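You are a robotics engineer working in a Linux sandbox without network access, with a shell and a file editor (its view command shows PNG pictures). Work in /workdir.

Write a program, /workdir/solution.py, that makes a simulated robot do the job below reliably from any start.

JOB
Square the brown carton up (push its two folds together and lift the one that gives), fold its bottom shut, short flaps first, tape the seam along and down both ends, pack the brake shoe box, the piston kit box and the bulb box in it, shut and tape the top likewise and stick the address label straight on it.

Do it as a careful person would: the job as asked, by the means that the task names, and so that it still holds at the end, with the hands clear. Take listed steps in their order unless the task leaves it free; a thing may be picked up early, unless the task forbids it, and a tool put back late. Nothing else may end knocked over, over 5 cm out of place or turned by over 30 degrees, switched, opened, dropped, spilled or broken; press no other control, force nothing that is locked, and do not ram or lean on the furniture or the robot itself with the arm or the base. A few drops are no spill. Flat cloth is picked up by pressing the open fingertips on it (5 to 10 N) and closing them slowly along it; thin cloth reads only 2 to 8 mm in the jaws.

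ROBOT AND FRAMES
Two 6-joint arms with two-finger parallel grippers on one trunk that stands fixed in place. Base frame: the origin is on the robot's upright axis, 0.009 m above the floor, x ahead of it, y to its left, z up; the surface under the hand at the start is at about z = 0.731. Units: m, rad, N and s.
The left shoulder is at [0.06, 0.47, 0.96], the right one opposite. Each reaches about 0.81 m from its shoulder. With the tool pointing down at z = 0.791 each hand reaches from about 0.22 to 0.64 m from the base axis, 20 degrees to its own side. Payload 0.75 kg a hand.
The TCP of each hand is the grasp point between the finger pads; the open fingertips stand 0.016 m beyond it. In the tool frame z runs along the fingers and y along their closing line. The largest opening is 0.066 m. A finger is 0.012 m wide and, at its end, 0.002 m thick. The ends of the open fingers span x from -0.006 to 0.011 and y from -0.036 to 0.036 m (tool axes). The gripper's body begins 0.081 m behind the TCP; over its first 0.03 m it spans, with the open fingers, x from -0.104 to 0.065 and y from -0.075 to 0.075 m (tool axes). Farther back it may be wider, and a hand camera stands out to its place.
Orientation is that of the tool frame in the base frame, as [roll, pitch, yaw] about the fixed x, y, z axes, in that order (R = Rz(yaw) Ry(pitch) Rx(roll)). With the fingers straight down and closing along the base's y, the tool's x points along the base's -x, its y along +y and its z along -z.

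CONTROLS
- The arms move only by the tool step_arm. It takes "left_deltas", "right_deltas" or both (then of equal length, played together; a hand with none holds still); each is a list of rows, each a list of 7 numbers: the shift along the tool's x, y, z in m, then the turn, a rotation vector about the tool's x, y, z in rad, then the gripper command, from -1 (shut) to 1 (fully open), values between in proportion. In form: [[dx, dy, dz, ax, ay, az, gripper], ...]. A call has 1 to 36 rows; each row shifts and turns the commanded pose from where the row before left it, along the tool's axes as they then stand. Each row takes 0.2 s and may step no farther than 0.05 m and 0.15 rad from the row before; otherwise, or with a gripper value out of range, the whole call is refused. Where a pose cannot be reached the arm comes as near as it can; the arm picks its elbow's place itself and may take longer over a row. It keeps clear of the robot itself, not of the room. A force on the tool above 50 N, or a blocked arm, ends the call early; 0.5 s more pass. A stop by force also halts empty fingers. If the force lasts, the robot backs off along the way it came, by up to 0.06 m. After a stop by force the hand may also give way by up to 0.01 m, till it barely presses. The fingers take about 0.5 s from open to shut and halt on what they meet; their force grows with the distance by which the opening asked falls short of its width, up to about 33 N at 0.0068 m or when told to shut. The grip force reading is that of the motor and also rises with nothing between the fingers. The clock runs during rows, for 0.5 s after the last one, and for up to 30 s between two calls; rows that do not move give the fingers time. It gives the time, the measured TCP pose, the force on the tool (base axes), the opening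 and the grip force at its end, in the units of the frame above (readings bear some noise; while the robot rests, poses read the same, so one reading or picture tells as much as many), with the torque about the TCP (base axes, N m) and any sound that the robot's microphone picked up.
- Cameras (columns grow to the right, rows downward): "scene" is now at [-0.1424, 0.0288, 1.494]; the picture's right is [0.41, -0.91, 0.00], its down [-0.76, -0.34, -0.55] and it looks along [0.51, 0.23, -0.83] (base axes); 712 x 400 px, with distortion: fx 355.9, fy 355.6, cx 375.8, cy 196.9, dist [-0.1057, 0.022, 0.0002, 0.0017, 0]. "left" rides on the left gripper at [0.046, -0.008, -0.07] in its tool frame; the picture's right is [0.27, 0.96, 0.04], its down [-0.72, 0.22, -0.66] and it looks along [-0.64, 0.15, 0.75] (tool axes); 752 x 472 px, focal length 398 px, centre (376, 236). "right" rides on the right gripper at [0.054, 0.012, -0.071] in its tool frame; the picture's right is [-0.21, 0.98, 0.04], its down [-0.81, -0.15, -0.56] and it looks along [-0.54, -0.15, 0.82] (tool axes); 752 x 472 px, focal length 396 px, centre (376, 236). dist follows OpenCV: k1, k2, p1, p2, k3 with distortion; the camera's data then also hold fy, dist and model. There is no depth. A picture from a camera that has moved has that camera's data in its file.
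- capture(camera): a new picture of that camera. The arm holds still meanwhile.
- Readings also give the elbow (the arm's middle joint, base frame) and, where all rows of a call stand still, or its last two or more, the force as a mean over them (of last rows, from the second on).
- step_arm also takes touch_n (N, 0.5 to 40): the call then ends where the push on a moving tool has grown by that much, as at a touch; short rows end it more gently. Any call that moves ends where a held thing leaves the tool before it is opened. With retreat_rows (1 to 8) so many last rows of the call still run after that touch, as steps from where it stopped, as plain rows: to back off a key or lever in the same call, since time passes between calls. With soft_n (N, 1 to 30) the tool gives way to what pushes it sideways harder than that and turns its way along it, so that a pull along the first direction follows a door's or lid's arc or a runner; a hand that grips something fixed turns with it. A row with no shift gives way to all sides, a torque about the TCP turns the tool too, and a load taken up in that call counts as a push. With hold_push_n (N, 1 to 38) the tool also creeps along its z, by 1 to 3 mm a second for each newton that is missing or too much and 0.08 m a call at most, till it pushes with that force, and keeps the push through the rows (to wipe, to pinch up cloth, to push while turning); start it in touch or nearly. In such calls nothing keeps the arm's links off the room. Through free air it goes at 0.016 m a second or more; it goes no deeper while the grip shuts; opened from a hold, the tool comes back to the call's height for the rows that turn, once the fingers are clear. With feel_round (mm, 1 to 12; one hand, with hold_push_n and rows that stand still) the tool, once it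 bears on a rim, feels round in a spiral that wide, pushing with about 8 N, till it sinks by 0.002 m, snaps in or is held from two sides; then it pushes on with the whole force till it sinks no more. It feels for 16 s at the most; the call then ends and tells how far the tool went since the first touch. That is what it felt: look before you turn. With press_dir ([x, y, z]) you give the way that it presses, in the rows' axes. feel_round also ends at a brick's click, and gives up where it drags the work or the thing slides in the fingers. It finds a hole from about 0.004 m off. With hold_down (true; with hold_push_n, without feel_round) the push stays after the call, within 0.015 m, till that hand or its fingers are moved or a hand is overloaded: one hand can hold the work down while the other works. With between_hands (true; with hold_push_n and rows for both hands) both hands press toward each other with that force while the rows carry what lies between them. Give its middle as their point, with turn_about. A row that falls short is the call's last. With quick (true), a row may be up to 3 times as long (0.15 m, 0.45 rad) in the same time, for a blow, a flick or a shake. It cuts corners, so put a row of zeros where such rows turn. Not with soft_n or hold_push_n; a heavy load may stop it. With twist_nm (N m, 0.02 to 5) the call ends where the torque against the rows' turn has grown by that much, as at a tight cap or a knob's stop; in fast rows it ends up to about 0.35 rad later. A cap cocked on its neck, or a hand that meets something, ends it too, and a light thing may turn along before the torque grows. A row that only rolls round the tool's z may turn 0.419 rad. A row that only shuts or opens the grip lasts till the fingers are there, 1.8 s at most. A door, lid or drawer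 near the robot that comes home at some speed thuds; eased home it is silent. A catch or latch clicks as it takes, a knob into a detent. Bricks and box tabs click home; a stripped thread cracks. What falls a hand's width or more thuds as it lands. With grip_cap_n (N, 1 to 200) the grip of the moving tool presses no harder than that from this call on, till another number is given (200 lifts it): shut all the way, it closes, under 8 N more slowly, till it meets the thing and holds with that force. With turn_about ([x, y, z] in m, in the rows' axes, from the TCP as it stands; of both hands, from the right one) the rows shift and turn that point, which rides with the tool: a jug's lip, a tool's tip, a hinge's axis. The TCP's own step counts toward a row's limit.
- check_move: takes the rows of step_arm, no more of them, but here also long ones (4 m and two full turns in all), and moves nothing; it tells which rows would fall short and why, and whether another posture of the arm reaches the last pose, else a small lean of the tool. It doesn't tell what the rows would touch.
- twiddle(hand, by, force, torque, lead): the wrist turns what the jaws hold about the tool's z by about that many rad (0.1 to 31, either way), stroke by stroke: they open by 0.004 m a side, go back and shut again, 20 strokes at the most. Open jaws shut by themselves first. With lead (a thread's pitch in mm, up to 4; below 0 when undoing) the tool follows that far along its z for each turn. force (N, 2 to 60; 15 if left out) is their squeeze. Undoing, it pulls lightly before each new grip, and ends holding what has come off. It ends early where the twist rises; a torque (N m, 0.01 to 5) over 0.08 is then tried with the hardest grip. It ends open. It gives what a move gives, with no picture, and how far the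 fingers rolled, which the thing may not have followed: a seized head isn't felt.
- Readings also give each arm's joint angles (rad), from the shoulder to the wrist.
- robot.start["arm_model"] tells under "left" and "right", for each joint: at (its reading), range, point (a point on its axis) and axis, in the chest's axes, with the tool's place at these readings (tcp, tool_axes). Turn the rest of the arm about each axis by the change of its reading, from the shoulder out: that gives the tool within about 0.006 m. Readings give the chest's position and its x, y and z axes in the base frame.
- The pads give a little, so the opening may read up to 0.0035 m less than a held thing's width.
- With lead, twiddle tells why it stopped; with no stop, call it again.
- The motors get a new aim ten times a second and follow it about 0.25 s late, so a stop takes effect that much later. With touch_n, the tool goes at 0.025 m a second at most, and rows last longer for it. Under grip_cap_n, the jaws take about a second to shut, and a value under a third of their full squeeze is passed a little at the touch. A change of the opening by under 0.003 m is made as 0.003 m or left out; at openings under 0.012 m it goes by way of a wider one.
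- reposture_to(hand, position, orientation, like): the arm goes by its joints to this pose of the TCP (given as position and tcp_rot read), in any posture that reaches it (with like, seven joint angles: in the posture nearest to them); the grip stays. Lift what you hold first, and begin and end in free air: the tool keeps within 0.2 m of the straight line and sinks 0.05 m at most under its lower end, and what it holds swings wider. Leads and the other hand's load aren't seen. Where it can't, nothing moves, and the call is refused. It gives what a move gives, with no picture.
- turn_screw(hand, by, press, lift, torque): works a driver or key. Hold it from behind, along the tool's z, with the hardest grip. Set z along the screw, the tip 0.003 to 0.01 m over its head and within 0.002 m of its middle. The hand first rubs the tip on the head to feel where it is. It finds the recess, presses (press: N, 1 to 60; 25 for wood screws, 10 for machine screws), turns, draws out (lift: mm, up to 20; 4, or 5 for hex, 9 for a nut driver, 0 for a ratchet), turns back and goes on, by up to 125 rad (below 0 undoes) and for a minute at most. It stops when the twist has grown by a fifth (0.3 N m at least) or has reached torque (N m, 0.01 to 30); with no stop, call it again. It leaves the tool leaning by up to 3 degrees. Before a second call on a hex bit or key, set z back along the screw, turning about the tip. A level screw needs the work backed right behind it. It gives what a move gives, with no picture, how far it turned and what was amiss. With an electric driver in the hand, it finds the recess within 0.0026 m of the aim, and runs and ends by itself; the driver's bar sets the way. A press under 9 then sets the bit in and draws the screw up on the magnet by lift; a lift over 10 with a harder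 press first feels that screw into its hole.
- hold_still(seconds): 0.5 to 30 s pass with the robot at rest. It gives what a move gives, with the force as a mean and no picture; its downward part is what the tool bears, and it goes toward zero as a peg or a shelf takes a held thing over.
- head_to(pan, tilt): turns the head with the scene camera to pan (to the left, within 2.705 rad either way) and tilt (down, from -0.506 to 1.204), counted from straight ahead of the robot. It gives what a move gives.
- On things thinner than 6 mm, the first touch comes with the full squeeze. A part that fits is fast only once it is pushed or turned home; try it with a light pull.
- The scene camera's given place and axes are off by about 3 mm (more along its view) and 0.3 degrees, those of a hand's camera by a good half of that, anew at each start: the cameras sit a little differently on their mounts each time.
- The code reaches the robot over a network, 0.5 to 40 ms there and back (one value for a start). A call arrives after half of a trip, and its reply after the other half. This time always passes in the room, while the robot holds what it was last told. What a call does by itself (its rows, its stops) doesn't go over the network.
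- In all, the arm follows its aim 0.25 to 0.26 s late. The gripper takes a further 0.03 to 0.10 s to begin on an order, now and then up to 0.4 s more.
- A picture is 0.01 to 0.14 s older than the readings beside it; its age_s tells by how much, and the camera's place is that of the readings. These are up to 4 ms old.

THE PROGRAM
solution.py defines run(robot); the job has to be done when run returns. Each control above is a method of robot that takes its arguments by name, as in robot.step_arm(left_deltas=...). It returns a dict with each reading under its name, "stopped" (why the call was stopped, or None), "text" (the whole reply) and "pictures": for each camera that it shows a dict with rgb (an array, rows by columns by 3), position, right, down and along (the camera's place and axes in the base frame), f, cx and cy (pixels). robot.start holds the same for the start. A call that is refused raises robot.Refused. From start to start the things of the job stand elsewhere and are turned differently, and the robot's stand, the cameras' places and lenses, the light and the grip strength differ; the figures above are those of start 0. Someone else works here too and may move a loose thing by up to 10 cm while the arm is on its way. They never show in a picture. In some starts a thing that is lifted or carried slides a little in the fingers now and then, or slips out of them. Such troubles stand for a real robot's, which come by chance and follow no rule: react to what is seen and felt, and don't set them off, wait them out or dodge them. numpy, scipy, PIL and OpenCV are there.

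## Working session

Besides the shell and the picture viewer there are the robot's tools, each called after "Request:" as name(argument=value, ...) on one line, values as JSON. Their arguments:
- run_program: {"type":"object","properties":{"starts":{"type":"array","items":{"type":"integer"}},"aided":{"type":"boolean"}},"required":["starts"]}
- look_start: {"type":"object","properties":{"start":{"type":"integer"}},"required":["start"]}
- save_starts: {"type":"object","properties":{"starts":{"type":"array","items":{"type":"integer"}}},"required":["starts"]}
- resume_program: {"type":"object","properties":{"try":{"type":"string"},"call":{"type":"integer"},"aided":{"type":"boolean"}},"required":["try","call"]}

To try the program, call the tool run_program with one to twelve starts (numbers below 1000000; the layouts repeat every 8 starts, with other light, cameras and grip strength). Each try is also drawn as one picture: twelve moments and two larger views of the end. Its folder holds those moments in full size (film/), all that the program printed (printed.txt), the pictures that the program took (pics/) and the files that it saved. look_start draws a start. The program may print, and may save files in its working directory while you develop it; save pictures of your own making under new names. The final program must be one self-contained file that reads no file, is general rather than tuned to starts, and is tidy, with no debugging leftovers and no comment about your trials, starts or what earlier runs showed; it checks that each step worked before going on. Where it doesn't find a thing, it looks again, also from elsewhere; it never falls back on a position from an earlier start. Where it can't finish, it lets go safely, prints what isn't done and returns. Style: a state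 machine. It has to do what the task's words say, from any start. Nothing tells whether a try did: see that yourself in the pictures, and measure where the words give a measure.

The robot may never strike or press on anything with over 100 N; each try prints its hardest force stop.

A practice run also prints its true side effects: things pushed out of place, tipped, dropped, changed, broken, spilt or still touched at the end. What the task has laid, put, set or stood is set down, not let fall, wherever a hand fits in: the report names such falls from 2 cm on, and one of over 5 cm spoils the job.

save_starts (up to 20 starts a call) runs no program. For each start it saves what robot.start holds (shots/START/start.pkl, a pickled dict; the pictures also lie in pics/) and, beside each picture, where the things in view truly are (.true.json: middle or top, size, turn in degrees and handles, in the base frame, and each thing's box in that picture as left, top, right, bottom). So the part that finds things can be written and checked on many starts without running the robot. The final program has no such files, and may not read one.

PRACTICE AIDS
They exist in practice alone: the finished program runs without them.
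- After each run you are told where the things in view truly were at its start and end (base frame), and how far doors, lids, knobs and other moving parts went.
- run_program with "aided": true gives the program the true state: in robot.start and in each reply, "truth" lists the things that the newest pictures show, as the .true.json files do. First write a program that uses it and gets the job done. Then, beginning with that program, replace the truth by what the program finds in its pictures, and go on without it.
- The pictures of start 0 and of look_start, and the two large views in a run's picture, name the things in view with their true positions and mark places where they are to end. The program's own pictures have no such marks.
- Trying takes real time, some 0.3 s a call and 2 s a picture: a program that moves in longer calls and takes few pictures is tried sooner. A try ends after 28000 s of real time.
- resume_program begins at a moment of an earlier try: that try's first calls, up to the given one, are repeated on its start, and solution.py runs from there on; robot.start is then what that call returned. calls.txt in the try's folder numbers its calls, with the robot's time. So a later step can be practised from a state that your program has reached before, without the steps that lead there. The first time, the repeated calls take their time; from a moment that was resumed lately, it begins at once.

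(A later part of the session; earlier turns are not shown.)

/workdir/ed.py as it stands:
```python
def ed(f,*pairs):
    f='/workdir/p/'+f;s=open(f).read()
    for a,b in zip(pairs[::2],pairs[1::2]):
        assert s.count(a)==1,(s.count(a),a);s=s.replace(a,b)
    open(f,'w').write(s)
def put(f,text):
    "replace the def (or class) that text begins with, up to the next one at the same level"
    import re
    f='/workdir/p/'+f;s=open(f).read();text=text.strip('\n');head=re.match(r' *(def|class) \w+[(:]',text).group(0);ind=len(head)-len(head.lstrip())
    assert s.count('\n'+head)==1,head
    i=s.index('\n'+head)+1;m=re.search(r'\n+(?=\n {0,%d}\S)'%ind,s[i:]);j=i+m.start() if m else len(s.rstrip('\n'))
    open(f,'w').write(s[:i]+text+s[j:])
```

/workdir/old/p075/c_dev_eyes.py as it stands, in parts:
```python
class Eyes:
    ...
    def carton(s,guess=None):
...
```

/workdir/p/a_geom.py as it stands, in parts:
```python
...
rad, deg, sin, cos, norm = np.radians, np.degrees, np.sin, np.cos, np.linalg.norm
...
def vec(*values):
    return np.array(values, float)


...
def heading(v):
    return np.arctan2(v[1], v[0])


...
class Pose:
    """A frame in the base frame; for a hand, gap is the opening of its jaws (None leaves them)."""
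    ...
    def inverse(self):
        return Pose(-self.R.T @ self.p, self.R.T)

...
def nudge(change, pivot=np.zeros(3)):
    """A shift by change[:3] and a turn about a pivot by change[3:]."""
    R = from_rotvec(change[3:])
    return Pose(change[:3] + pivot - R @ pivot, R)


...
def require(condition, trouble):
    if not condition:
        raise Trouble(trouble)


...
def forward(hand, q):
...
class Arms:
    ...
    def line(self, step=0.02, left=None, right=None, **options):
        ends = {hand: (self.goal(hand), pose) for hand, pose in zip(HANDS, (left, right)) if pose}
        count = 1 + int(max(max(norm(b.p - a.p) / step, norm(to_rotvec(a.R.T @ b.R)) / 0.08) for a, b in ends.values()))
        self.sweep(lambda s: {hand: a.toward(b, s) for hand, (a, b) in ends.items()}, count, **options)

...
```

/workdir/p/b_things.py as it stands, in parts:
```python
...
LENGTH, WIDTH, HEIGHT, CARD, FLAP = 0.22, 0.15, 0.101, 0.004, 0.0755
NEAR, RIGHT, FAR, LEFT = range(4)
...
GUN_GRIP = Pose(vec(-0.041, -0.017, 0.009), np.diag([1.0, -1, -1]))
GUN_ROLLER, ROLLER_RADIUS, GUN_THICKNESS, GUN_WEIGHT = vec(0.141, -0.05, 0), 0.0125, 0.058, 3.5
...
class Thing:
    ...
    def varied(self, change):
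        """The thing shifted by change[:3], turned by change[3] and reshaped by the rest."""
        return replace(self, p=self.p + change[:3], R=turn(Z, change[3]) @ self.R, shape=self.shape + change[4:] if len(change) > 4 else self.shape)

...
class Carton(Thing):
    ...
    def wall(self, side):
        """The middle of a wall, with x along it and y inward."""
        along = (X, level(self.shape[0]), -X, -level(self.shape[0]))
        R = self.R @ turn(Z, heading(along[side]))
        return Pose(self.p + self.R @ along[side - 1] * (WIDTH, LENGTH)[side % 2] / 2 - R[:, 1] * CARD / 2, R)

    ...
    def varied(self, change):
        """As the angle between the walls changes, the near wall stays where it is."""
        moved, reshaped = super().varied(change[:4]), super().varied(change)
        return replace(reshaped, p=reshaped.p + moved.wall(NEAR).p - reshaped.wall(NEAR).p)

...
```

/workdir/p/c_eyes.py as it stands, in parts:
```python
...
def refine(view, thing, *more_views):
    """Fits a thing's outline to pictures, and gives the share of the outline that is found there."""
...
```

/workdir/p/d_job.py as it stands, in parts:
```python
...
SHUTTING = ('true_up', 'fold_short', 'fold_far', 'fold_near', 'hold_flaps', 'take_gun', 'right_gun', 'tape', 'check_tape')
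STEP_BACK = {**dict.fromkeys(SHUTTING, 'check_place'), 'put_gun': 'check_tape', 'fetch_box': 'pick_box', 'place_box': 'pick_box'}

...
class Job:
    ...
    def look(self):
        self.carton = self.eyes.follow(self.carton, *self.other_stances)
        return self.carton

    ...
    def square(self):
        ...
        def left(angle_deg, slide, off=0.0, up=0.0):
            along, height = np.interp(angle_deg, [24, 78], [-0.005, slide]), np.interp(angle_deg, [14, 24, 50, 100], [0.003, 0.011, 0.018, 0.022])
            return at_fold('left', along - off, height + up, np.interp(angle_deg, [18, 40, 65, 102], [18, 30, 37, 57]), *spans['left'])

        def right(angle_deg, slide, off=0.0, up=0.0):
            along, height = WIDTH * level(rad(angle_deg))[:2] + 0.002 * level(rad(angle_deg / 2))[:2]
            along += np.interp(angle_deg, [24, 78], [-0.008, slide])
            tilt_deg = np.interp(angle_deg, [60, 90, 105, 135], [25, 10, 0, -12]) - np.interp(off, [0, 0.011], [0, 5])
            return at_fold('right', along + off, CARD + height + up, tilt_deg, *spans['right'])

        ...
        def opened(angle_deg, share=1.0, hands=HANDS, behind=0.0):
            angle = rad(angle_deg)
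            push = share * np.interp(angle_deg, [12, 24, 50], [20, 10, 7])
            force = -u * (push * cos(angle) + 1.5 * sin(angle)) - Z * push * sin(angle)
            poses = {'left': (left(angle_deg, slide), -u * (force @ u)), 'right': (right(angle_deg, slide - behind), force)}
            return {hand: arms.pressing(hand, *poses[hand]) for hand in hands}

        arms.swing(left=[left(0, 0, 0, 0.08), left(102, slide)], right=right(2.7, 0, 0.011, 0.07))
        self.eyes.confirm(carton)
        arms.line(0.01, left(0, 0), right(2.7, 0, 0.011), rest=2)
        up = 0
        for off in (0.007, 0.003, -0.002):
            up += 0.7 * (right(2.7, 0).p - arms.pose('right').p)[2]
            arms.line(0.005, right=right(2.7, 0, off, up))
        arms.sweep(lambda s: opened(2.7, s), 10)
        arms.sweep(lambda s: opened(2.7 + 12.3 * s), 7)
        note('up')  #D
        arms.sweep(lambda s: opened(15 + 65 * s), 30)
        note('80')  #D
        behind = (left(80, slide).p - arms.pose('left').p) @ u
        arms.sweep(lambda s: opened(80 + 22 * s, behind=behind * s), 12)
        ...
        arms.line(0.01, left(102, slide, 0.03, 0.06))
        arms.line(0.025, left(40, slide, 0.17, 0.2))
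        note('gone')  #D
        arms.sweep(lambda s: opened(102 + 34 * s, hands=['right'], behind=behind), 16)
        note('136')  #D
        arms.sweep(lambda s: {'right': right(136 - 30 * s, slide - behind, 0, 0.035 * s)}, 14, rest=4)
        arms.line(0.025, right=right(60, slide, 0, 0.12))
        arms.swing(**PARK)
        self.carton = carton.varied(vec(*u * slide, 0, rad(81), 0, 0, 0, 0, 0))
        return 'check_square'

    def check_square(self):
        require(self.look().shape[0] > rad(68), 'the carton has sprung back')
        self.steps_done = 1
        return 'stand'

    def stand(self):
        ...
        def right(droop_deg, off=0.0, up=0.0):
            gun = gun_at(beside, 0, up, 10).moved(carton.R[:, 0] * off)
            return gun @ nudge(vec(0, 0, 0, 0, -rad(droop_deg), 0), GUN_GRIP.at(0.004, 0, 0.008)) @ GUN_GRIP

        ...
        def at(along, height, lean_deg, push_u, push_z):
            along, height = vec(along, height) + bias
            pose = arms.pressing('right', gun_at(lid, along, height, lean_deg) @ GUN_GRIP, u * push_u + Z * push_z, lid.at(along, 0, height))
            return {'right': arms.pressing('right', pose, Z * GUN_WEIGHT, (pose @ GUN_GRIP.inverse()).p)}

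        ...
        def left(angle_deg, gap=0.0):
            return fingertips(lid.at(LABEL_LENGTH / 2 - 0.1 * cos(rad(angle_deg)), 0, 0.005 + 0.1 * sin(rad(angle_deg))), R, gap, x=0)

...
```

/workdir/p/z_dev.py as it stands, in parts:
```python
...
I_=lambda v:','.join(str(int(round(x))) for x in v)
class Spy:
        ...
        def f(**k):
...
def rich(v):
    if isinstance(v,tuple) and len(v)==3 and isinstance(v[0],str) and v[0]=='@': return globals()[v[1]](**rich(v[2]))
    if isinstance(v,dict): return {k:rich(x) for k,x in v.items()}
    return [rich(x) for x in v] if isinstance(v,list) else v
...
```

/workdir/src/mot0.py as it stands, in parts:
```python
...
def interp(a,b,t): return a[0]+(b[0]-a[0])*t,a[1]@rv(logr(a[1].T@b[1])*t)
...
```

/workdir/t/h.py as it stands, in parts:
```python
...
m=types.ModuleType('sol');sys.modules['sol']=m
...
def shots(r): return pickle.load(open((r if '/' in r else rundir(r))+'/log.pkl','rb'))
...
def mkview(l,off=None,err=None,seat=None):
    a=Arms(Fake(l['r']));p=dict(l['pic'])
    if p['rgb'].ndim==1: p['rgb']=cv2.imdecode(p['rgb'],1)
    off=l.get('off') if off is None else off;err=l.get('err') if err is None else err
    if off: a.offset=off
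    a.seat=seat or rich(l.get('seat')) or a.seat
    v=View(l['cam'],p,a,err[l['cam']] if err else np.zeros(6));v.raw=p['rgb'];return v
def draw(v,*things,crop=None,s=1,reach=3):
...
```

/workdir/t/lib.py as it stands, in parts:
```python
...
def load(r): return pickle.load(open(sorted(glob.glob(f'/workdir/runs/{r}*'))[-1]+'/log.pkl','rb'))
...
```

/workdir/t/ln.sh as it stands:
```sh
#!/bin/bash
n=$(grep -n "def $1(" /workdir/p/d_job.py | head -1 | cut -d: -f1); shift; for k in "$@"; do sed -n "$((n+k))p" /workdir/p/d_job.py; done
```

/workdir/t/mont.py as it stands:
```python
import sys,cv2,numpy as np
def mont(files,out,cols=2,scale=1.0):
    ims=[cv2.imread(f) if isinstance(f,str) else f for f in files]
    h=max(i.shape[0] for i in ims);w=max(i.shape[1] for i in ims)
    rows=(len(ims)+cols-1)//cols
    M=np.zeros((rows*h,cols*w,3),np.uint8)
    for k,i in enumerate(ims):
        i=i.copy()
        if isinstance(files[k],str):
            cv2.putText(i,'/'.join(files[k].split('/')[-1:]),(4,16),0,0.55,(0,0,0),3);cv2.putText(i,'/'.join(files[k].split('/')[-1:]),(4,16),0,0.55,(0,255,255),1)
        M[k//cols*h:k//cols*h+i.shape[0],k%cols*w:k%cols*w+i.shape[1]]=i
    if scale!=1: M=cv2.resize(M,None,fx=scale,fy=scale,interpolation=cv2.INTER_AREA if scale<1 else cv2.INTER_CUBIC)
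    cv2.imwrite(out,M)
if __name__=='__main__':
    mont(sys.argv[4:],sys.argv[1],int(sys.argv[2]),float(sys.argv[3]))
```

```bash
cd /workdir && export OPENBLAS_NUM_THREADS=1 && cat t/tr.py t/h.py | cut -c1-250 | head -40; cat > t/sq.py <<'EOF'
exec(open('/workdir/t/h.py').read())
for r in sorted(sum((glob.glob(f'/workdir/runs/{a}*') for a in sys.argv[1:]),[])):
    try: S,T=pickle.load(open(r+'/saves.pkl','rb'))
    except Exception: continue
    s=[x for x in S if x[0]=='square']
    if not s: continue
    j,a,e,_=[m.rich(x) for x in pickle.loads(s[0][2])];c=j['carton'];u=c.R[:,0];foot=c.wall(NEAR).at(0,-CARD/2,0)
    out=[]
    for n,st,cm,rep in [t for t in T if t[1]=='square'][:11]:
        o=[]
        for h,al in(('left',-LENGTH/2),('right',LENGTH/2+WIDTH)):
            P=a['seat'][h]@forward(h,np.delete(rep[h+'_joint angles'],2)+a['offset'][h]);t=P.at(-0.004,0,0.016)-foot;o+=[(t@u-al)*1000,t[2]*1000]
        if o[1]<40 and o[3]<60: out.append('%.0f/%.1f:%.0f/%.1f'%tuple(o))
    print(r[-11:],*out[:1],'|',*out[3:])
EOF
python3 t/sq.py 088 089 090 093
```

```text
# tr.py run a b : trace of calls
exec(open('/workdir/t/h.py').read())
sv,tr=pickle.load(open(rundir(sys.argv[1])+'/saves.pkl','rb'))
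for n,st,H,r in tr:
    if int(sys.argv[2])<=n<=int(sys.argv[3]):
        print(n,st,round(r['time_s'],1),*[f"{h[0]}{'*' if H[h][4] else ''} p({I_(vec(*r[h+'_position'])*1000)}) lag({I_((forward(h,H[h][0]).p-r[h+'_position'])*1000)}) F({I_(r[h+'_force'])}) q({I_(deg(np.delete(r[h+'_joint angles'],2)))})" for h in H
import sys,types,pickle,glob,json,time,os,numpy as np
m=types.ModuleType('sol');sys.modules['sol']=m
exec(compile(''.join(open(f).read() for f in sorted(glob.glob('/workdir/p/*.py'))),'s','exec'),m.__dict__);from sol import *
sys.path.insert(0,'/workdir/t');from mont import mont
class Fake:
    def __init__(s,r): s.start=r
def rundir(r): return sorted(glob.glob('/workdir/runs/'+r+'*'))[-1]
def shots(r): return pickle.load(open((r if '/' in r else rundir(r))+'/log.pkl','rb'))
from scipy.optimize import least_squares
def mkview(l,off=None,err=None,seat=None):
    a=Arms(Fake(l['r']));p=dict(l['pic'])
    if p['rgb'].ndim==1: p['rgb']=cv2.imdecode(p['rgb'],1)
    off=l.get('off') if off is None else off;err=l.get('err') if err is None else err
    if off: a.offset=off
    a.seat=seat or rich(l.get('seat')) or a.seat
    v=View(l['cam'],p,a,err[l['cam']] if err else np.zeros(6));v.raw=p['rgb'];return v
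def draw(v,*things,crop=None,s=1,reach=3):
    im=v.raw[...,::-1].copy();im[v.blind>0]=im[v.blind>0]*0.7+np.array([50,0,0]);im=cv2.resize(im,None,fx=s,fy=s,interpolation=cv2.INTER_CUBIC if s>1 else cv2.INTER_AREA)
    for t in things:
        W,N=v.outline(t.solids())
        for p in v.project(W@np.vstack(t.solids())): cv2.circle(im,tuple(np.int32((p+.5)*s)),1,(0,0,255),-1)
        for p in v.edges(t,reach).pixels: cv2.circle(im,tuple(np.int32((p+.5)*s)),1,(0,255,0),-1)
    if crop:
        c=np.int32(v.project(things[0].p)*s);w,h=np.int32(np.array(crop)*s);im=cv2.getRectSubPix(im,(int(w),int(h)),(float(c[0]),float(c[1])))
    return im
def flat_truth(T):
    T={t['name'].replace('brown carton ',''):t for t in T} if isinstance(T,list) else T
    u=level(rad(T['brown carton']['yaw']));u*=-np.sign(u[1]);R=np.column_stack([u,Z,np.cross(u,Z)])
    return Carton(vec(*T['brown carton']['centre'])+R@(level(rad(2))*0.075+Y*0.002),R,rad([2,0,0,0,0,0]))
def diff(a,b,per=np.pi): return f"d({I_((a.p-b.p)*1000)}) {deg(wrap(heading(a.R[:,0])-heading(b.R[:,0]),per)):.1f}"
def final(r,i=-1):
    sv,tr=pickle.load(open(rundir(r)+'/saves.pkl','rb'));a,b,c,T=pickle.loads(sv[i][2]);return rich(a),rich(b),rich(c),T
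def cal76(n):
    "views, carton, and truth moved into the calibrated frame"
088_start16 -4/6.2:5/9.6 | -5/6.2:-6/10.3 -3/6.6:-6/10.6 -3/4.9:-10/37.2
088_start17 -5/5.3:6/11.5 | -5/5.3:-7/9.6 -4/5.7:-7/10.3 -4/5.5:-10/37.6
088_start18 -4/6.1:6/11.6 | -3/6.2:-6/9.3 -4/6.3:-7/10.3 -3/6.4:-10/39.5
088_start19 -6/5.6:6/10.4 | -6/5.6:-7/10.8 -4/6.9:-7/12.0 -4/7.0:-10/38.4
090_start20 -5/4.4:5/10.7 | -5/4.4:-7/10.5 -3/6.7:-8/8.8 -3/5.5:-12/41.8
090_start21 -6/3.5:7/9.5 | -6/3.5:-6/10.2 -2/7.5:-6/10.9 -2/6.4:-10/39.1
090_start22 -4/6.6:6/10.4 | -4/6.6:-6/11.5 -4/8.6:-7/11.3 -4/6.8:-10/40.4
090_start23 -3/8.2:6/8.7 | -5/7.5:-6/11.6 -3/9.6:-6/11.0 -3/5.8:-10/40.3
093_start20 -6/3.9:5/10.5 | -6/3.9:-8/11.2 -4/5.2:-8/10.1 -3/5.4:-11/40.6
093_start21 -4/2.3:5/9.5 | -4/2.3:-6/11.2 -3/5.1:-7/11.5 -2/5.9:-10/39.6
093_start23 -3/6.4:6/8.6 | -5/6.2:-6/10.8 -3/8.2:-6/10.3 -3/6.5:-10/39.2
093_start24 -5/6.8:5/11.2 | -5/6.9:-6/8.9 -4/7.4:-7/10.2 -4/6.4:-10/38.5
093_start25 -5/4.3:3/11.9 | -5/4.3:-6/11.3 -4/4.8:-7/9.9 -4/4.7:-11/40.4
093_start26 -6/6.0:6/11.9 | -6/6.0:-7/9.7 29/15.8:-32/14.9 24/13.4:-34/42.0
```

```bash
cd /workdir && export OPENBLAS_NUM_THREADS=1 && cat > /tmp/e.py <<'EOF'
from ed import *
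ed('d_job.py',"""            poses = {'left': (left(angle_deg, slide), -u * (force @ u)), 'right': (right(angle_deg, slide - behind), force)}
""","""            brace = -u * (force @ u) - Z * np.interp(angle_deg, [12, 18], [5, 0])
            poses = {'left': (left(angle_deg, slide), brace), 'right': (right(angle_deg, slide - behind), force)}
""","""        up = 0
        for off in (0.007, 0.003, -0.002):""","""        arms.line(0.005, **opened(2.7, 0, ['left']))
        self.other_stances, up = [carton.varied(vec(*u * slide, 0, rad(81), 0, 0, 0, 0, 0))], 0
        for off in (0.007, 0.003, -0.002):""",
"""        self.carton = carton.varied(vec(*u * slide, 0, rad(81), 0, 0, 0, 0, 0))
        return 'check_square'

    def check_square(self):
        require(self.look().shape[0] > rad(68), 'the carton has sprung back')
        self.steps_done = 1
        return 'stand'
""","""        require(self.look().shape[0] > rad(60), 'the carton has sprung back')
        return 'check_square'

    def check_square(self):
        if self.look().shape[0] < rad(10):
            return 'square'
        require(self.carton.shape[0] > rad(60), 'the carton is only half open')
        self.steps_done, self.other_stances = 1, []
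        return 'stand'
""","STEP_BACK = {**dict.fromkeys(SHUTTING, 'check_place'), ","STEP_BACK = {**dict.fromkeys(SHUTTING, 'check_place'), 'square': 'check_square', ")
EOF
PYTHONPATH=. python3 /tmp/e.py; ./LB 093_start25 600 | sed -n '50,69p;116,135p' | grep -v "look" | sed 's/add(.*0 //'; ./LB 093_start24 600 | grep -E "roll|  tape |righted|ready" | sed 's/add(.*0 //'
```

```text
   around r(448,-393,786) lag(1,-1,0) w34 |
== 10 right_gun call 181 t=334
  [59] beside r(447,-260,1056) lag(-2,4,9) w22 | sq91 bb90 bf90 bl90 tf6 droop51
  [60] righted r(447,-258,1059) lag(0,2,5) w22 | sq91 bb90 bf90 bl90 tf6 droop-3
== 11 tape call 190 t=352
  [62] ready r(505,-361,1093) lag(-1,-3,5) w22 | sq91 bb90 bf90 bl90 br90 tf6 droop8
  [63] hold l(407,10,942) lag(-1,5,-29) w0 r(445,-247,1108) lag(-1,3,-4) w22 | sq91 bb90 bf53 bl90 tb2 droop7
  [64] end r(267,115,994) lag(5,-2,7) w23 | sq91 bb90 bf47 bl90 tb4 droop8
  roll 142,-41>0,-1,-3 126,-41>-1,-1,-5 126,-39>-3,-3,-6 126,-35>-6,-2,-5 126,-22>-9,-2,-7 126,-2>-11,-2,-8! 124,20>-14,0,-1 110,19>-5,0,-1 103,12>-1,1,1 70,12>-2,0,1 0,12>0,2,3 -60,12>1,2,4 -105,12>-3,0,1 -130,10>-2,-3,-7 -130,-15>0,-1,0 -126,-16>2,0,0 -126,-36>4,1,1 -126,-54>8,2,-1! -126,-53>0,-2,-3! -152,-50>0,-2,-4 -166,60>3,0,-6 100,100>6,3,-3
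== 12 put_gun call 223 t=418
== 13 check_tape call 230 t=441
  tape 99,98,106,104,103,103,103,103,103,103,103,103,103,103,103,103,103,103,103,103,103,103,103,103,103,103,102,102,102,102,102,101,101,102,102,102
  tape 99,100,100,99,99
  tape 103,104,101,101,100
  [69] TROUBLE the tape does not run along the whole seam and down both ends l(330,349,1116) lag(0,1,4) w66 r(330,-350,1120) lag(0,0,0) w66 | sq90 bb53 bf48 bl87 br87 add(546,308,824)-106/0
== 14 recover call 237 t=449
== 27 take_gun call 370 t=704
   around r(460,-384,788) lag(0,-2,-1) w34 |
== 28 right_gun call 378 t=721
  [104] beside r(410,-257,1059) lag(-2,4,6) w22 | sq90 bb90 bf90 bl90 br90 droop54
  [105] righted r(410,-256,1060) lag(0,3,5) w22 | sq90 bb90 bf90 bl90 br90 droop1
== 29 tape call 387 t=739
  [107] ready r(459,-366,1093) lag(-1,-1,6) w22 | sq90 bb90 bf90 bl90 br90 droop11
  [108] hold l(410,17,942) lag(0,4,-29) w0 r(415,-243,1106) lag(0,1,-4) w22 | sq90 bb90 bf53 bl90 br90 droop12
  [109] end r(287,136,985) lag(5,-3,17) w23 | sq90 bb90 bf53 bl90 br90 tb4 tf-2 droop15
  roll 142,-41>-1,0,-3 126,-41>-2,-1,-3 126,-39>-5,-1,-5 126,-35>-9,-2,-3 126,-22>-12,-3,-5! 126,-2>-15,-4,-7! 124,20>-17,-3,-1 110,19>-7,-1,-1 103,12>-5,-1,-1 70,12>-6,0,-1 0,12>-3,2,2 -60,12>0,2,2 -105,12>-4,-2,1 -130,10>-2,-3,-7 -130,-15>-2,1,1 -126,-16>4,2,-4 -126,-36>6,1,0 -126,-54>12,1,-7 -126,-53>2,1,3 -152,-50>5,-1,-6 -166,60>7,0,-5 100,100>5,-1,3
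== 30 put_gun call 420 t=803
== 31 check_tape call 427 t=828
  tape 98,102,107,105,105,105,104,104,104,103,103,104,104,104,103,103,103,103,103,103,103,103,103,103,103,103,103,103,103,103,102,102,102,102,102,101
  tape 101,100,100,100,100
  tape 104,102,101,101,102
  [57] righted r(470,-220,1043) lag(1,1,5) w22 | sq92 bb90 bf90 bl90 br90 tb-2 tf6 droop-0
  [59] ready r(536,-325,1071) lag(-1,-1,9) w22 | sq92 bb90 bf90 bl90 br90 tb-2 tf6 droop1
  roll 142,-41>1,-1,-2 126,-41>-1,-1,-3r 126,-22>-2,-3,-10r 126,-2>-2,-3,-10 124,20>-10,-1,-3r 110,19>-3,1,0 103,12>-3,2,0r 70,12>1,-1,-1r 0,12>3,1,2rr -60,12>2,-1,3rr -105,12>1,-2,1r -130,10>-3,-3,-8 -130,-15>-1,0,3 -126,-16>3,1,-2r -126,-36>3,0,3 -126,-54>3,1,3r -126,-53>2,0,-1s -152,-50>3,-1,-7 -166,60>4,0,-8 100,100>2,1,-3
  tape 41,41,41,41,41,42,42,40,41,41,41,41,41,40,40,40,41,41,40,41,41,41,41,40,39,40,40,41,40,40,40,40,41,40,39,40
  tape 56,57,58,59,59
  tape 66,65,69,66,67
  [135] righted r(470,-231,977) lag(0,3,5) w22 | sq89 tb90 tf89 tl90 tr90 droop-0
  [137] ready r(538,-332,1004) lag(0,-1,11) w22 | sq89 tb90 tf89 tl90 tr90 droop-3
  roll 142,-41>0,0,-2 126,-41>2,-2,-5 126,-39>2,-4,-7 126,-35>-1,-5,-9 126,-22>-2,-4,-9 126,-2>-4,-4,-10 124,20>-10,-3,-4 110,19>-3,-2,-4 103,12>-1,-2,-4 70,12>0,0,-5r 0,12>3,-1,-5rr -60,12>2,-1,-5rr -105,12>-5,-4,-9r -130,10>-2,-2,-17 -130,-15>0,0,-8 -126,-16>7,1,-14r -126,-36>7,1,-5 -126,-54>7,-1,-8rsr -126,-53>6,-1,-12r -152,-50>8,-3,-17 -166,60>8,-1,-18s 100,100>7,0,-11
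  tape 40,40,40,40,40,41,40,40,41,40,41,41,41,40,41,40,39,40,40,41,41,39,40,40,40,40,40,40,40,41,41,41,41,41,41,41
  tape 57,56,57,57,56
  tape 72,101,101,99,99
  [156] righted r(471,-232,978) lag(1,1,4) w22 | sq89 tb90 tf90 tl90 tr90 droop0
  [158] ready r(539,-335,1004) lag(0,0,11) w22 | sq89 tb90 tf90 tl90 tr90 droop-3
  roll 142,-41>1,0,0 126,-41>3,-1,-4 126,-39>1,-3,-8 126,-35>0,-3,-9 126,-22>-2,-5,-9 126,-2>-4,-4,-9 124,20>-9,-2,-4 110,19>-4,-1,-4 103,12>0,-2,-4 70,12>-1,-1,-6 0,12>1,0,-5rr -60,12>2,0,-4rr -105,12>1,-1,-5r -130,10>-2,-3,-13 -130,-15>-2,1,-4 -126,-16>4,2,-4r -126,-36>5,1,-3r -126,-54>5,0,-4rsr -126,-53>5,-1,-7s -152,-50>5,-2,-14 -166,60>5,-1,-15 100,100>3,-1,-9
  tape 41,40,40,40,40,40,39,40,40,40,40,40,41,40,40,40,40,40,41,41,40,41,40,41,41,40,40,40,40,41,40,40,40,41,40,41
  tape 57,57,56,56,55
  tape 72,102,102,100,100
  [177] righted r(473,-235,977) lag(-1,4,5) w22 | sq89 tb90 tf90 tl90 tr90 droop1
  [179] ready r(540,-335,1006) lag(0,-1,9) w22 | sq89 tb90 tf90 tl90 tr90 droop-3
  roll 142,-41>0,0,-2 126,-41>2,0,-3 126,-39>0,-2,-7 126,-35>-2,-3,-8 126,-22>-3,-4,-10 126,-2>-3,-3,-10 124,20>-10,-2,-5 110,19>-4,0,-4 103,12>-2,0,-3 70,12>0,0,-4 0,12>4,1,-2rr -60,12>1,-1,-2 -105,12>0,-2,-3s -130,10>-2,-2,-11 -130,-15>-1,-1,-3 -126,-16>3,-1,-7r -126,-36>5,1,-3 -126,-54>5,0,-2r -126,-53>5,0,-5s -152,-50>7,-1,-13 -166,60>6,-1,-11 100,100>4,-1,-7
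  tape 40,41,40,40,41,41,40,40,40,40,40,40,40,40,40,41,40,40,40,40,41,40,40,40,40,40,40,40,39,40,40,40,40,40,41,41
  tape 55,55,56,55,54
  tape 69,103,101,101,99
```

```bash
cd /workdir; for r in runs/08[5-9]* runs/09[0-4]*; do awk -v r=${r#runs/} '/ready/{match($0,/droop-?[0-9]+/);d=substr($0,RSTART,RLENGTH); match($0,/r\([-0-9,]+\)/); p=substr($0,RSTART,RLENGTH)} /\] hold/{match($0,/droop-?[0-9]+/);e=substr($0,RSTART,RLENGTH)} /^  roll/{print r,p,d,e,$3,$4,$5,$6,$7}' $r/log.txt; done; OPENBLAS_NUM_THREADS=1 python3 t/tr.py 093_start25 183 194 | sed 's/l\*\? p([^r]*r/r/' | cut -c1-150;  OPENBLAS_NUM_THREADS=1 python3 t/tr.py 093_start24 175 190 | sed 's/l\*\? p([^r]*r/r/' | cut -c1-150
```

```text
088_start16 r(531,-323,1079)   126,-41>1,0,-4r 126,-22>-1,-2,-10r 126,-2>-1,-2,-8r 124,20>-7,-1,-3 110,19>-2,0,-2
088_start17 r(580,-273,1090)   126,-41>1,-1,-8r 126,-22>0,-2,-12r 126,-2>0,-2,-11r 124,20>-8,-2,-3r 110,19>-3,-1,-3
088_start18 r(551,-312,1074)   126,-41>1,-2,-4 126,-39>-1,-2,-7 126,-35>-4,-2,-6 126,-22>-6,-3,-9 126,-2>-8,-2,-9
088_start19 r(517,-314,1074)   126,-41>1,-1,-4r 126,-22>0,-3,-7r 126,-2>0,-2,-8r 124,20>-7,0,0 110,19>-2,-1,-3
090_start20 r(545,-341,1086) droop1 droop0 126,-41>1,-2,-5r 126,-22>-2,-1,-7r 126,-2>-6,-1,-6r 124,20>-9,0,0 110,19>-3,0,-1
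090_start21 r(536,-331,1087) droop3 droop2 126,-41>1,-1,-5r 126,-22>0,-2,-7r 126,-2>-1,-2,-8r 124,20>-7,-1,-2r 110,19>-3,0,-1
090_start22 r(512,-346,1074) droop0 droop-0 126,-41>4,0,-5r 126,-22>3,-2,-9r 126,-2>3,-2,-8r 124,20>-2,-1,-3 110,19>-1,1,0
093_start21 r(525,-333,1087) droop0 droop-1 126,-41>2,-1,-5r 126,-22>2,-1,-7r 126,-2>1,-2,-9 124,20>-6,-1,0r 110,19>-4,1,3
093_start24 r(536,-325,1071) droop1 droop0 126,-41>-1,-1,-3r 126,-22>-2,-3,-10r 126,-2>-2,-3,-10 124,20>-10,-1,-3r 110,19>-3,1,0
093_start24 r(538,-332,1004) droop-3 droop-1 126,-41>2,-2,-5 126,-39>2,-4,-7 126,-35>-1,-5,-9 126,-22>-2,-4,-9 126,-2>-4,-4,-10
093_start24 r(539,-335,1004) droop-3 droop-2 126,-41>3,-1,-4 126,-39>1,-3,-8 126,-35>0,-3,-9 126,-22>-2,-5,-9 126,-2>-4,-4,-9
093_start24 r(540,-335,1006) droop-3 droop-3 126,-41>2,0,-3 126,-39>0,-2,-7 126,-35>-2,-3,-8 126,-22>-3,-4,-10 126,-2>-3,-3,-10
093_start25 r(505,-361,1093) droop8 droop7 126,-41>-1,-1,-5 126,-39>-3,-3,-6 126,-35>-6,-2,-5 126,-22>-9,-2,-7 126,-2>-11,-2,-8!
093_start25 r(459,-366,1093) droop11 droop12 126,-41>-2,-1,-3 126,-39>-5,-1,-5 126,-35>-9,-2,-3 126,-22>-12,-3,-5! 126,-2>-15,-4,-7!
183 right_gun 338.4 r* p(493,-332,1061) lag(-14,25,53) F(11,-4,-2) q(8,20,65,23,98,13) 
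184 right_gun 342.7 r* p(482,-310,1098) lag(-4,2,15) F(4,1,-3) q(3,20,65,44,101,-112) 
185 right_gun 345.0 r* p(451,-254,1065) lag(-2,3,8) F(15,0,-1) q(11,14,81,43,88,-113) 
187 right_gun 349.4 r* p(455,-257,1068) lag(0,1,6) F(2,0,0) q(4,31,83,83,110,-127) 
189 right_gun 350.4 r* p(460,-269,1074) lag(1,0,4) F(-13,0,-4) q(3,32,81,82,112,-125) 
190 right_gun 352.1 r* p(464,-275,1161) lag(-3,0,10) F(-1,1,-10) q(2,28,70,89,114,-109) 
192 tape 358.3 r* p(573,-446,1006) lag(0,1,10) F(13,1,-4) q(2,4,112,8,10,3) 
193 tape 359.5 
194 tape 361.4 r* p(504,-368,1104) lag(-1,-3,6) F(12,0,-6) q(3,-8,132,-35,-42,60) 
175 take_gun 328.1 r* p(372,-423,816) lag(0,0,1) F(2,0,6) q(10,12,127,-3,41,-100) 
176 take_gun 330.3 r* p(371,-421,765) lag(1,0,1) F(2,0,4) q(10,20,129,-3,31,-100) 
177 take_gun 331.8 r* p(372,-421,765) lag(1,-1,1) F(2,0,2) q(10,20,129,-3,31,-100) 
178 take_gun 337.0 r* p(394,-488,1033) lag(1,0,6) F(0,0,-11) q(-1,-4,100,-3,85,-112) 
180 right_gun 339.4 r* p(494,-278,1073) lag(1,2,4) F(-15,-2,-10) q(9,24,62,38,98,-106) 
181 right_gun 341.8 r* p(466,-220,1027) lag(-2,2,11) F(16,4,-2) q(17,21,75,38,85,-106) 
183 right_gun 346.2 r* p(460,-213,1031) lag(1,1,4) F(-6,-1,-1) q(9,37,77,79,106,-124) 
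185 right_gun 347.2 r* p(467,-226,1035) lag(0,0,4) F(-14,-1,-4) q(8,38,75,79,108,-122) 
186 right_gun 348.9 r* p(474,-229,1116) lag(-2,0,12) F(0,2,-10) q(7,34,65,83,110,-107) 
188 tape 354.8 r* p(590,-366,970) lag(1,0,12) F(14,1,-6) q(10,12,106,10,12,-3) 
189 tape 356.0 
190 tape 357.9 r* p(528,-309,1068) lag(-1,-1,9) F(10,2,-6) q(12,1,127,-28,-40,51) 
```

```bash
cd /workdir && export OPENBLAS_NUM_THREADS=1 && cat > t/gw.py <<'EOF'
exec(open('/workdir/t/h.py').read())
for r in sorted(sum((glob.glob(f'/workdir/runs/{a}*') for a in sys.argv[1:]),[])):
    T={}
    for i,s in enumerate(shots(r)):
        now={t['name']:t for t in s['truth'] or []};T.update(now)
        if s['tag'] in('ready','hold','end','try') and 'red tape gun' in now:
            g=now['red tape gun'];j=rich(s['job']);c=j['carton'];w=c.R[:,1]
            mid=vec(*T['brown carton inside top']['centre']);C,H=vec(*g['centre']),vec(*g['handles'][0])
            P=rich(s['seat'])['right']@forward('right',np.delete(s['r']['right_joint angles'],2)+s['off']['right'])@GUN_GRIP.inverse()
            print(r[-11:],i,s['tag'],'true h,c,roller',I_(vec((H-mid)@w,(C-mid)@w,(C+(C-H)*1.45-mid)@w)*1000),'think',I_(vec(*[(P.at(*x)-c.p)@w for x in((-.088,-.017,0),(0,0,0),GUN_ROLLER)])*1000),'carton',I_([(mid-c.p)@w*1000]),'c uz err',I_(((C-mid)-(P.p-c.p))@c.R[:,[0,2]]*1000),{k:g[k] for k in('yaw','tilt')},round(deg(heading(c.R[:,0]))))
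print(g)
EOF
python3 t/gw.py 090 093
```

```text
Traceback (most recent call last):
  File "/workdir/t/gw.py", line 8, in <module>
    mid=vec(*T['brown carton inside top']['centre']);C,H=vec(*g['centre']),vec(*g['handles'][0])
             ~^^^^^^^^^^^^^^^^^^^^^^^^^^^
KeyError: 'brown carton inside top'
```

```bash
cd /workdir && export OPENBLAS_NUM_THREADS=1 && python3 - <<'EOF'
exec(open('/workdir/t/h.py').read())
S=shots('093_start24')
for i in (59,137):
  for t in S[i]['truth']: print(i,t['name'],t['centre'],t.get('yaw'),t.get('tilt'),t.get('handles') if 'gun' in t['name'] else '')
for i in (136,):
  for t in S[i]['truth']: print(i,t['name'],t['centre'],t.get('yaw'),t.get('tilt'),t.get('handles') if 'gun' in t['name'] else '')
EOF
```

```text
59 brown carton [0.351, -0.112, 0.857] -64.0 90 
59 brake shoe box [0.369, 0.165, 0.751] -101.0 0 Traceback (most recent call last):
  File "<stdin>", line 4, in <module>
KeyError: 'centre'
```

```bash
cd /workdir && export OPENBLAS_NUM_THREADS=1 && python3 - <<'EOF'
exec(open('/workdir/t/h.py').read())
S=shots('093_start24')
for i in (59,137):
  print(i,[(t['name'].replace('brown carton ',''),t.get('centre')) for t in S[i]['truth'] if 'carton' in t['name']])
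  print([t for t in S[i]['truth'] if 'centre' not in t or 'gun' in t['name']])
EOF
```

```text
59 [('brown carton', [0.351, -0.112, 0.857]), ('inside', None), ('left bottom flap', [0.387, -0.008, 0.904]), ('back bottom flap', [0.451, -0.055, 0.908]), ('front bottom flap', [0.385, -0.095, 0.908]), ('left wall', [0.369, 0.025, 0.857]), ('back wall', [0.486, -0.038, 0.858]), ('right bottom flap', [0.45, -0.142, 0.904]), ('left top flap', [0.369, 0.025, 0.772]), ('back top flap', [0.487, -0.037, 0.769]), ('front top flap', [0.355, -0.11, 0.769])]
[{'name': 'brown carton inside', 'top': [0.42, -0.078, 0.902], 'size': [0.208, 0.138], 'yaw': -64.0}, {'name': 'red tape gun', 'centre': [0.536, -0.318, 1.023], 'size': [0.307, 0.125, 0.058], 'yaw': 118.0, 'tilt': 89, 'foot_top_z': [0.859, 1.188], 'handles': [[0.551, -0.346, 1.113]]}]
137 [('brown carton', [0.484, -0.051, 0.783]), ('inside', None), ('left top flap', [0.382, -0.025, 0.83]), ('front top flap', [0.451, -0.07, 0.835]), ('back top flap', [0.384, -0.109, 0.834]), ('left wall', [0.363, 0.008, 0.783]), ('left bottom flap', [0.382, -0.025, 0.737]), ('back wall', [0.351, -0.128, 0.783]), ('right top flap', [0.453, -0.154, 0.83]), ('front bottom flap', [0.451, -0.07, 0.733]), ('back bottom flap', [0.384, -0.109, 0.733])]
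[{'name': 'brown carton inside', 'top': [0.417, -0.089, 0.739], 'size': [0.208, 0.138], 'yaw': -61.0}, {'name': 'red tape gun', 'centre': [0.535, -0.326, 0.956], 'size': [0.307, 0.125, 0.058], 'yaw': 127.0, 'tilt': 86, 'foot_top_z': [0.79, 1.121], 'handles': [[0.557, -0.35, 1.045]]}]
```

```bash
cd /workdir && export OPENBLAS_NUM_THREADS=1 && sed -i "s/T\['brown carton inside top'\]\['centre'\]/T['brown carton inside']['top']/" t/gw.py && sed -i "s/w=c.R\[:,1\]/w=level(rad(T['brown carton']['yaw']+90))/; s/(P.at(\*x)-c.p)@w/(P.at(*x)-c.p)@c.R[:,1]/; s/^print(g)//" t/gw.py && python3 t/gw.py 090 093
```

```text
090_start20 60 ready true h,c,roller 0,-1,-2 think 1,-1,-3 carton 2 c uz err -5,-45 {'yaw': 124.0, 'tilt': 89} -57
090_start20 61 hold true h,c,roller -4,-4,-4 think -1,-1,-2 carton 2 c uz err -2,-47 {'yaw': 122.0, 'tilt': 90} -57
090_start20 62 end true h,c,roller -3,-4,-5 think 2,1,0 carton 4 c uz err -2,-51 {'yaw': -57.0, 'tilt': 90} -57
090_start21 60 ready true h,c,roller 0,2,5 think 2,0,-3 carton 0 c uz err -5,-48 {'yaw': 118.0, 'tilt': 91} -59
090_start21 61 hold true h,c,roller -3,0,5 think -1,-1,-1 carton 1 c uz err -1,-48 {'yaw': 111.0, 'tilt': 92} -59
090_start21 62 end true h,c,roller -2,1,5 think 0,0,0 carton 3 c uz err -1,-49 {'yaw': -57.0, 'tilt': 91} -59
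090_start22 58 ready true h,c,roller 1,-1,-4 think 1,-1,-3 carton -6 c uz err -8,-49 {'yaw': 116.0, 'tilt': 89} -66
090_start22 59 hold true h,c,roller -4,-4,-4 think 0,0,1 carton -5 c uz err -2,-51 {'yaw': 113.0, 'tilt': 90} -66
090_start22 60 end true h,c,roller -9,-9,-9 think 1,0,0 carton -4 c uz err 2,-50 {'yaw': -66.0, 'tilt': 90} -66
093_start21 60 ready true h,c,roller 5,2,-1 think 2,0,-3 carton -1 c uz err -6,-52 {'yaw': 121.0, 'tilt': 89} -61
093_start21 61 hold true h,c,roller -1,-2,-4 think -1,-1,-1 carton 0 c uz err -2,-51 {'yaw': 120.0, 'tilt': 90} -61
093_start21 62 end true h,c,roller 8,1,-8 think 0,0,0 carton 7 c uz err -1,-50 {'yaw': -62.0, 'tilt': 90} -61
093_start24 59 ready true h,c,roller 0,-1,-3 think 2,0,-2 carton 1 c uz err -3,-49 {'yaw': 118.0, 'tilt': 89} -63
093_start24 60 hold true h,c,roller -6,-6,-6 think 0,0,-1 carton 4 c uz err -4,-48 {'yaw': 117.0, 'tilt': 90} -63
093_start24 61 end true h,c,roller -11,-11,-10 think 0,0,1 carton 4 c uz err -3,-47 {'yaw': -63.0, 'tilt': 90} -63
093_start24 137 ready true h,c,roller -4,-12,-23 think 1,-1,-4 carton 3 c uz err -5,49 {'yaw': 127.0, 'tilt': 86} -61
093_start24 138 hold true h,c,roller -7,-9,-13 think 0,0,-1 carton 3 c uz err -5,48 {'yaw': 125.0, 'tilt': 88} -61
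093_start24 139 end true h,c,roller -1,-6,-12 think 0,0,-1 carton 3 c uz err -3,51 {'yaw': -64.0, 'tilt': 89} -61
093_start24 158 ready true h,c,roller -5,-11,-21 think 1,-1,-3 carton 3 c uz err -2,47 {'yaw': 127.0, 'tilt': 86} -61
093_start24 159 hold true h,c,roller -6,-9,-14 think 0,0,0 carton 3 c uz err -3,48 {'yaw': 126.0, 'tilt': 88} -61
093_start24 160 end true h,c,roller 0,-5,-11 think 1,0,0 carton 3 c uz err -1,50 {'yaw': -64.0, 'tilt': 89} -61
093_start24 179 ready true h,c,roller -4,-11,-22 think 2,0,-3 carton 3 c uz err -4,46 {'yaw': 128.0, 'tilt': 86} -61
093_start24 180 hold true h,c,roller -5,-10,-15 think 0,0,0 carton 3 c uz err -4,46 {'yaw': 127.0, 'tilt': 88} -61
093_start24 181 end true h,c,roller 2,-4,-13 think 1,1,0 carton 3 c uz err 2,49 {'yaw': -65.0, 'tilt': 89} -61
093_start25 62 ready true h,c,roller 8,20,38 think 3,1,0 carton 2 c uz err -2,-45 {'yaw': 103.0, 'tilt': 96} -63
093_start25 63 hold true h,c,roller 13,24,41 think 0,0,-1 carton 1 c uz err -4,-47 {'yaw': 92.0, 'tilt': 97} -63
093_start25 64 end true h,c,roller -14,3,26 think 3,2,2 carton 1 c uz err 2,-53 {'yaw': -54.0, 'tilt': 94} -63
093_start25 107 ready true h,c,roller -3,13,37 think 2,0,-2 carton 3 c uz err -1,-45 {'yaw': 90.0, 'tilt': 99} -71
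093_start25 108 hold true h,c,roller -9,10,38 think 0,0,0 carton 3 c uz err -3,-47 {'yaw': 74.0, 'tilt': 102} -71
093_start25 109 end true h,c,roller -17,6,40 think 3,2,1 carton 3 c uz err 2,-53 {'yaw': -54.0, 'tilt': 97} -71
```

```bash
cd /workdir && export OPENBLAS_NUM_THREADS=1 && python3 t/v.py -r 093_start24 -i=57,59,135,137,156,158 -s 0.5 -n 2; python3 t/tr.py 093_start24 430 452 | grep -E "right_gun|tape" | sed 's/l\*\? p([^r]*r/r/' | cut -c1-150
```

```text
446 right_gun 831.0 r* p(494,-286,1008) lag(1,1,4) F(-15,-2,-8) q(8,25,72,37,91,-116) 
447 right_gun 833.4 r* p(462,-230,962) lag(0,2,10) F(16,3,-5) q(16,24,84,39,79,-116) 
449 right_gun 837.8 r* p(459,-225,965) lag(0,3,5) F(-13,-3,-2) q(8,44,77,75,108,-132) 
451 right_gun 838.8 r* p(465,-236,971) lag(1,0,4) F(-14,-1,-2) q(7,45,76,75,109,-130) 
452 right_gun 840.5 r* p(471,-239,1052) lag(-1,1,12) F(-2,0,-10) q(7,38,71,79,112,-117) 
```

View /workdir/t/a.png

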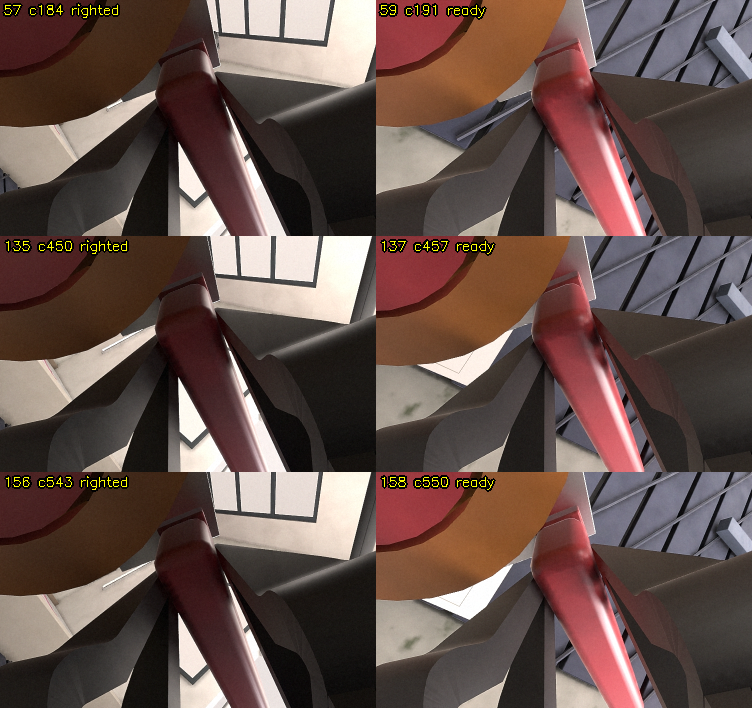

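```bash
cd /workdir && export OPENBLAS_NUM_THREADS=1 && cat > t/gh.py <<'EOF'
exec(open('/workdir/t/h.py').read())
class Held(Gun):
    spread=(0.1,0.02,0.002,0.002,0.002)
    def varied(self,c):
        P=Pose(self.p,self.R)@nudge(vec(*c[2:],0,*c[:2]),GUN_GRIP.p);return replace(self,p=P.p,R=P.R)
ims=[]
for r in sorted(sum((glob.glob(f'/workdir/runs/{a}*') for a in sys.argv[1:]),[])):
    T={}
    for i,s in enumerate(shots(r)):
        now={t['name']:t for t in s['truth'] or []};T.update(now);j=rich(s['job'])
        if s['cam']=='scene' and j['state']=='tape' and s['tag']!='end' and 'red tape gun' in now:
            g=now['red tape gun'];c=j['carton']
            mid=vec(*T['brown carton inside']['top']);C,H=vec(*g['centre']),vec(*g['handles'][0])
            P=rich(s['seat'])['right']@forward('right',np.delete(s['r']['right_joint angles'],2)+s['off']['right'])@GUN_GRIP.inverse();w=-P.R[:,2]*(1,1,0)
            v=mkview(s);f,sh=refine(v,Held(P.p,P.R))
            print(r[-11:],i,s['tag'][:4],'true',I_([(C+(C-H)*1.45-mid+c.p-P.at(*GUN_ROLLER))@w*1000]),'fit',I_([(f.at(*GUN_ROLLER)-P.at(*GUN_ROLLER))@w*1000]),round(sh,2))
            if len(ims)<8: ims.append(draw(v,f,crop=(110,130),s=2))
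cv2.imwrite('/workdir/t/a.png',np.vstack([np.hstack(ims[:4]),np.hstack(ims[4:8])]))
EOF
python3 t/gh.py 090 093
```

```text
090_start20 59 look true 5 fit -1 0.7
090_start20 61 hold true -2 fit 1 0.86
090_start21 59 look true 4 fit 0 0.71
090_start21 61 hold true 5 fit 7 0.89
090_start22 57 look true 0 fit -2 0.63
090_start22 59 hold true -9 fit -6 0.88
093_start21 59 look true 2 fit 0 0.69
093_start21 61 hold true -5 fit -4 0.9
093_start24 58 look true -1 fit -3 0.7
093_start24 60 hold true -8 fit -5 0.87
093_start24 136 look true 1 fit -2 0.7
093_start24 138 hold true -13 fit -8 0.88
093_start24 157 look true -2 fit -1 0.71
093_start24 159 hold true -13 fit -10 0.88
093_start24 178 look true 2 fit 4 0.7
093_start24 180 hold true -15 fit -11 0.85
093_start25 61 look true 2 fit 0 0.79
093_start25 63 hold true 35 fit 35 0.83
093_start25 87 look true -10 fit 14 0.81
093_start25 88 TROU true 18 fit 14 0.84
093_start25 106 look true 5 fit 4 0.76
093_start25 108 hold true 38 fit 42 0.85
```

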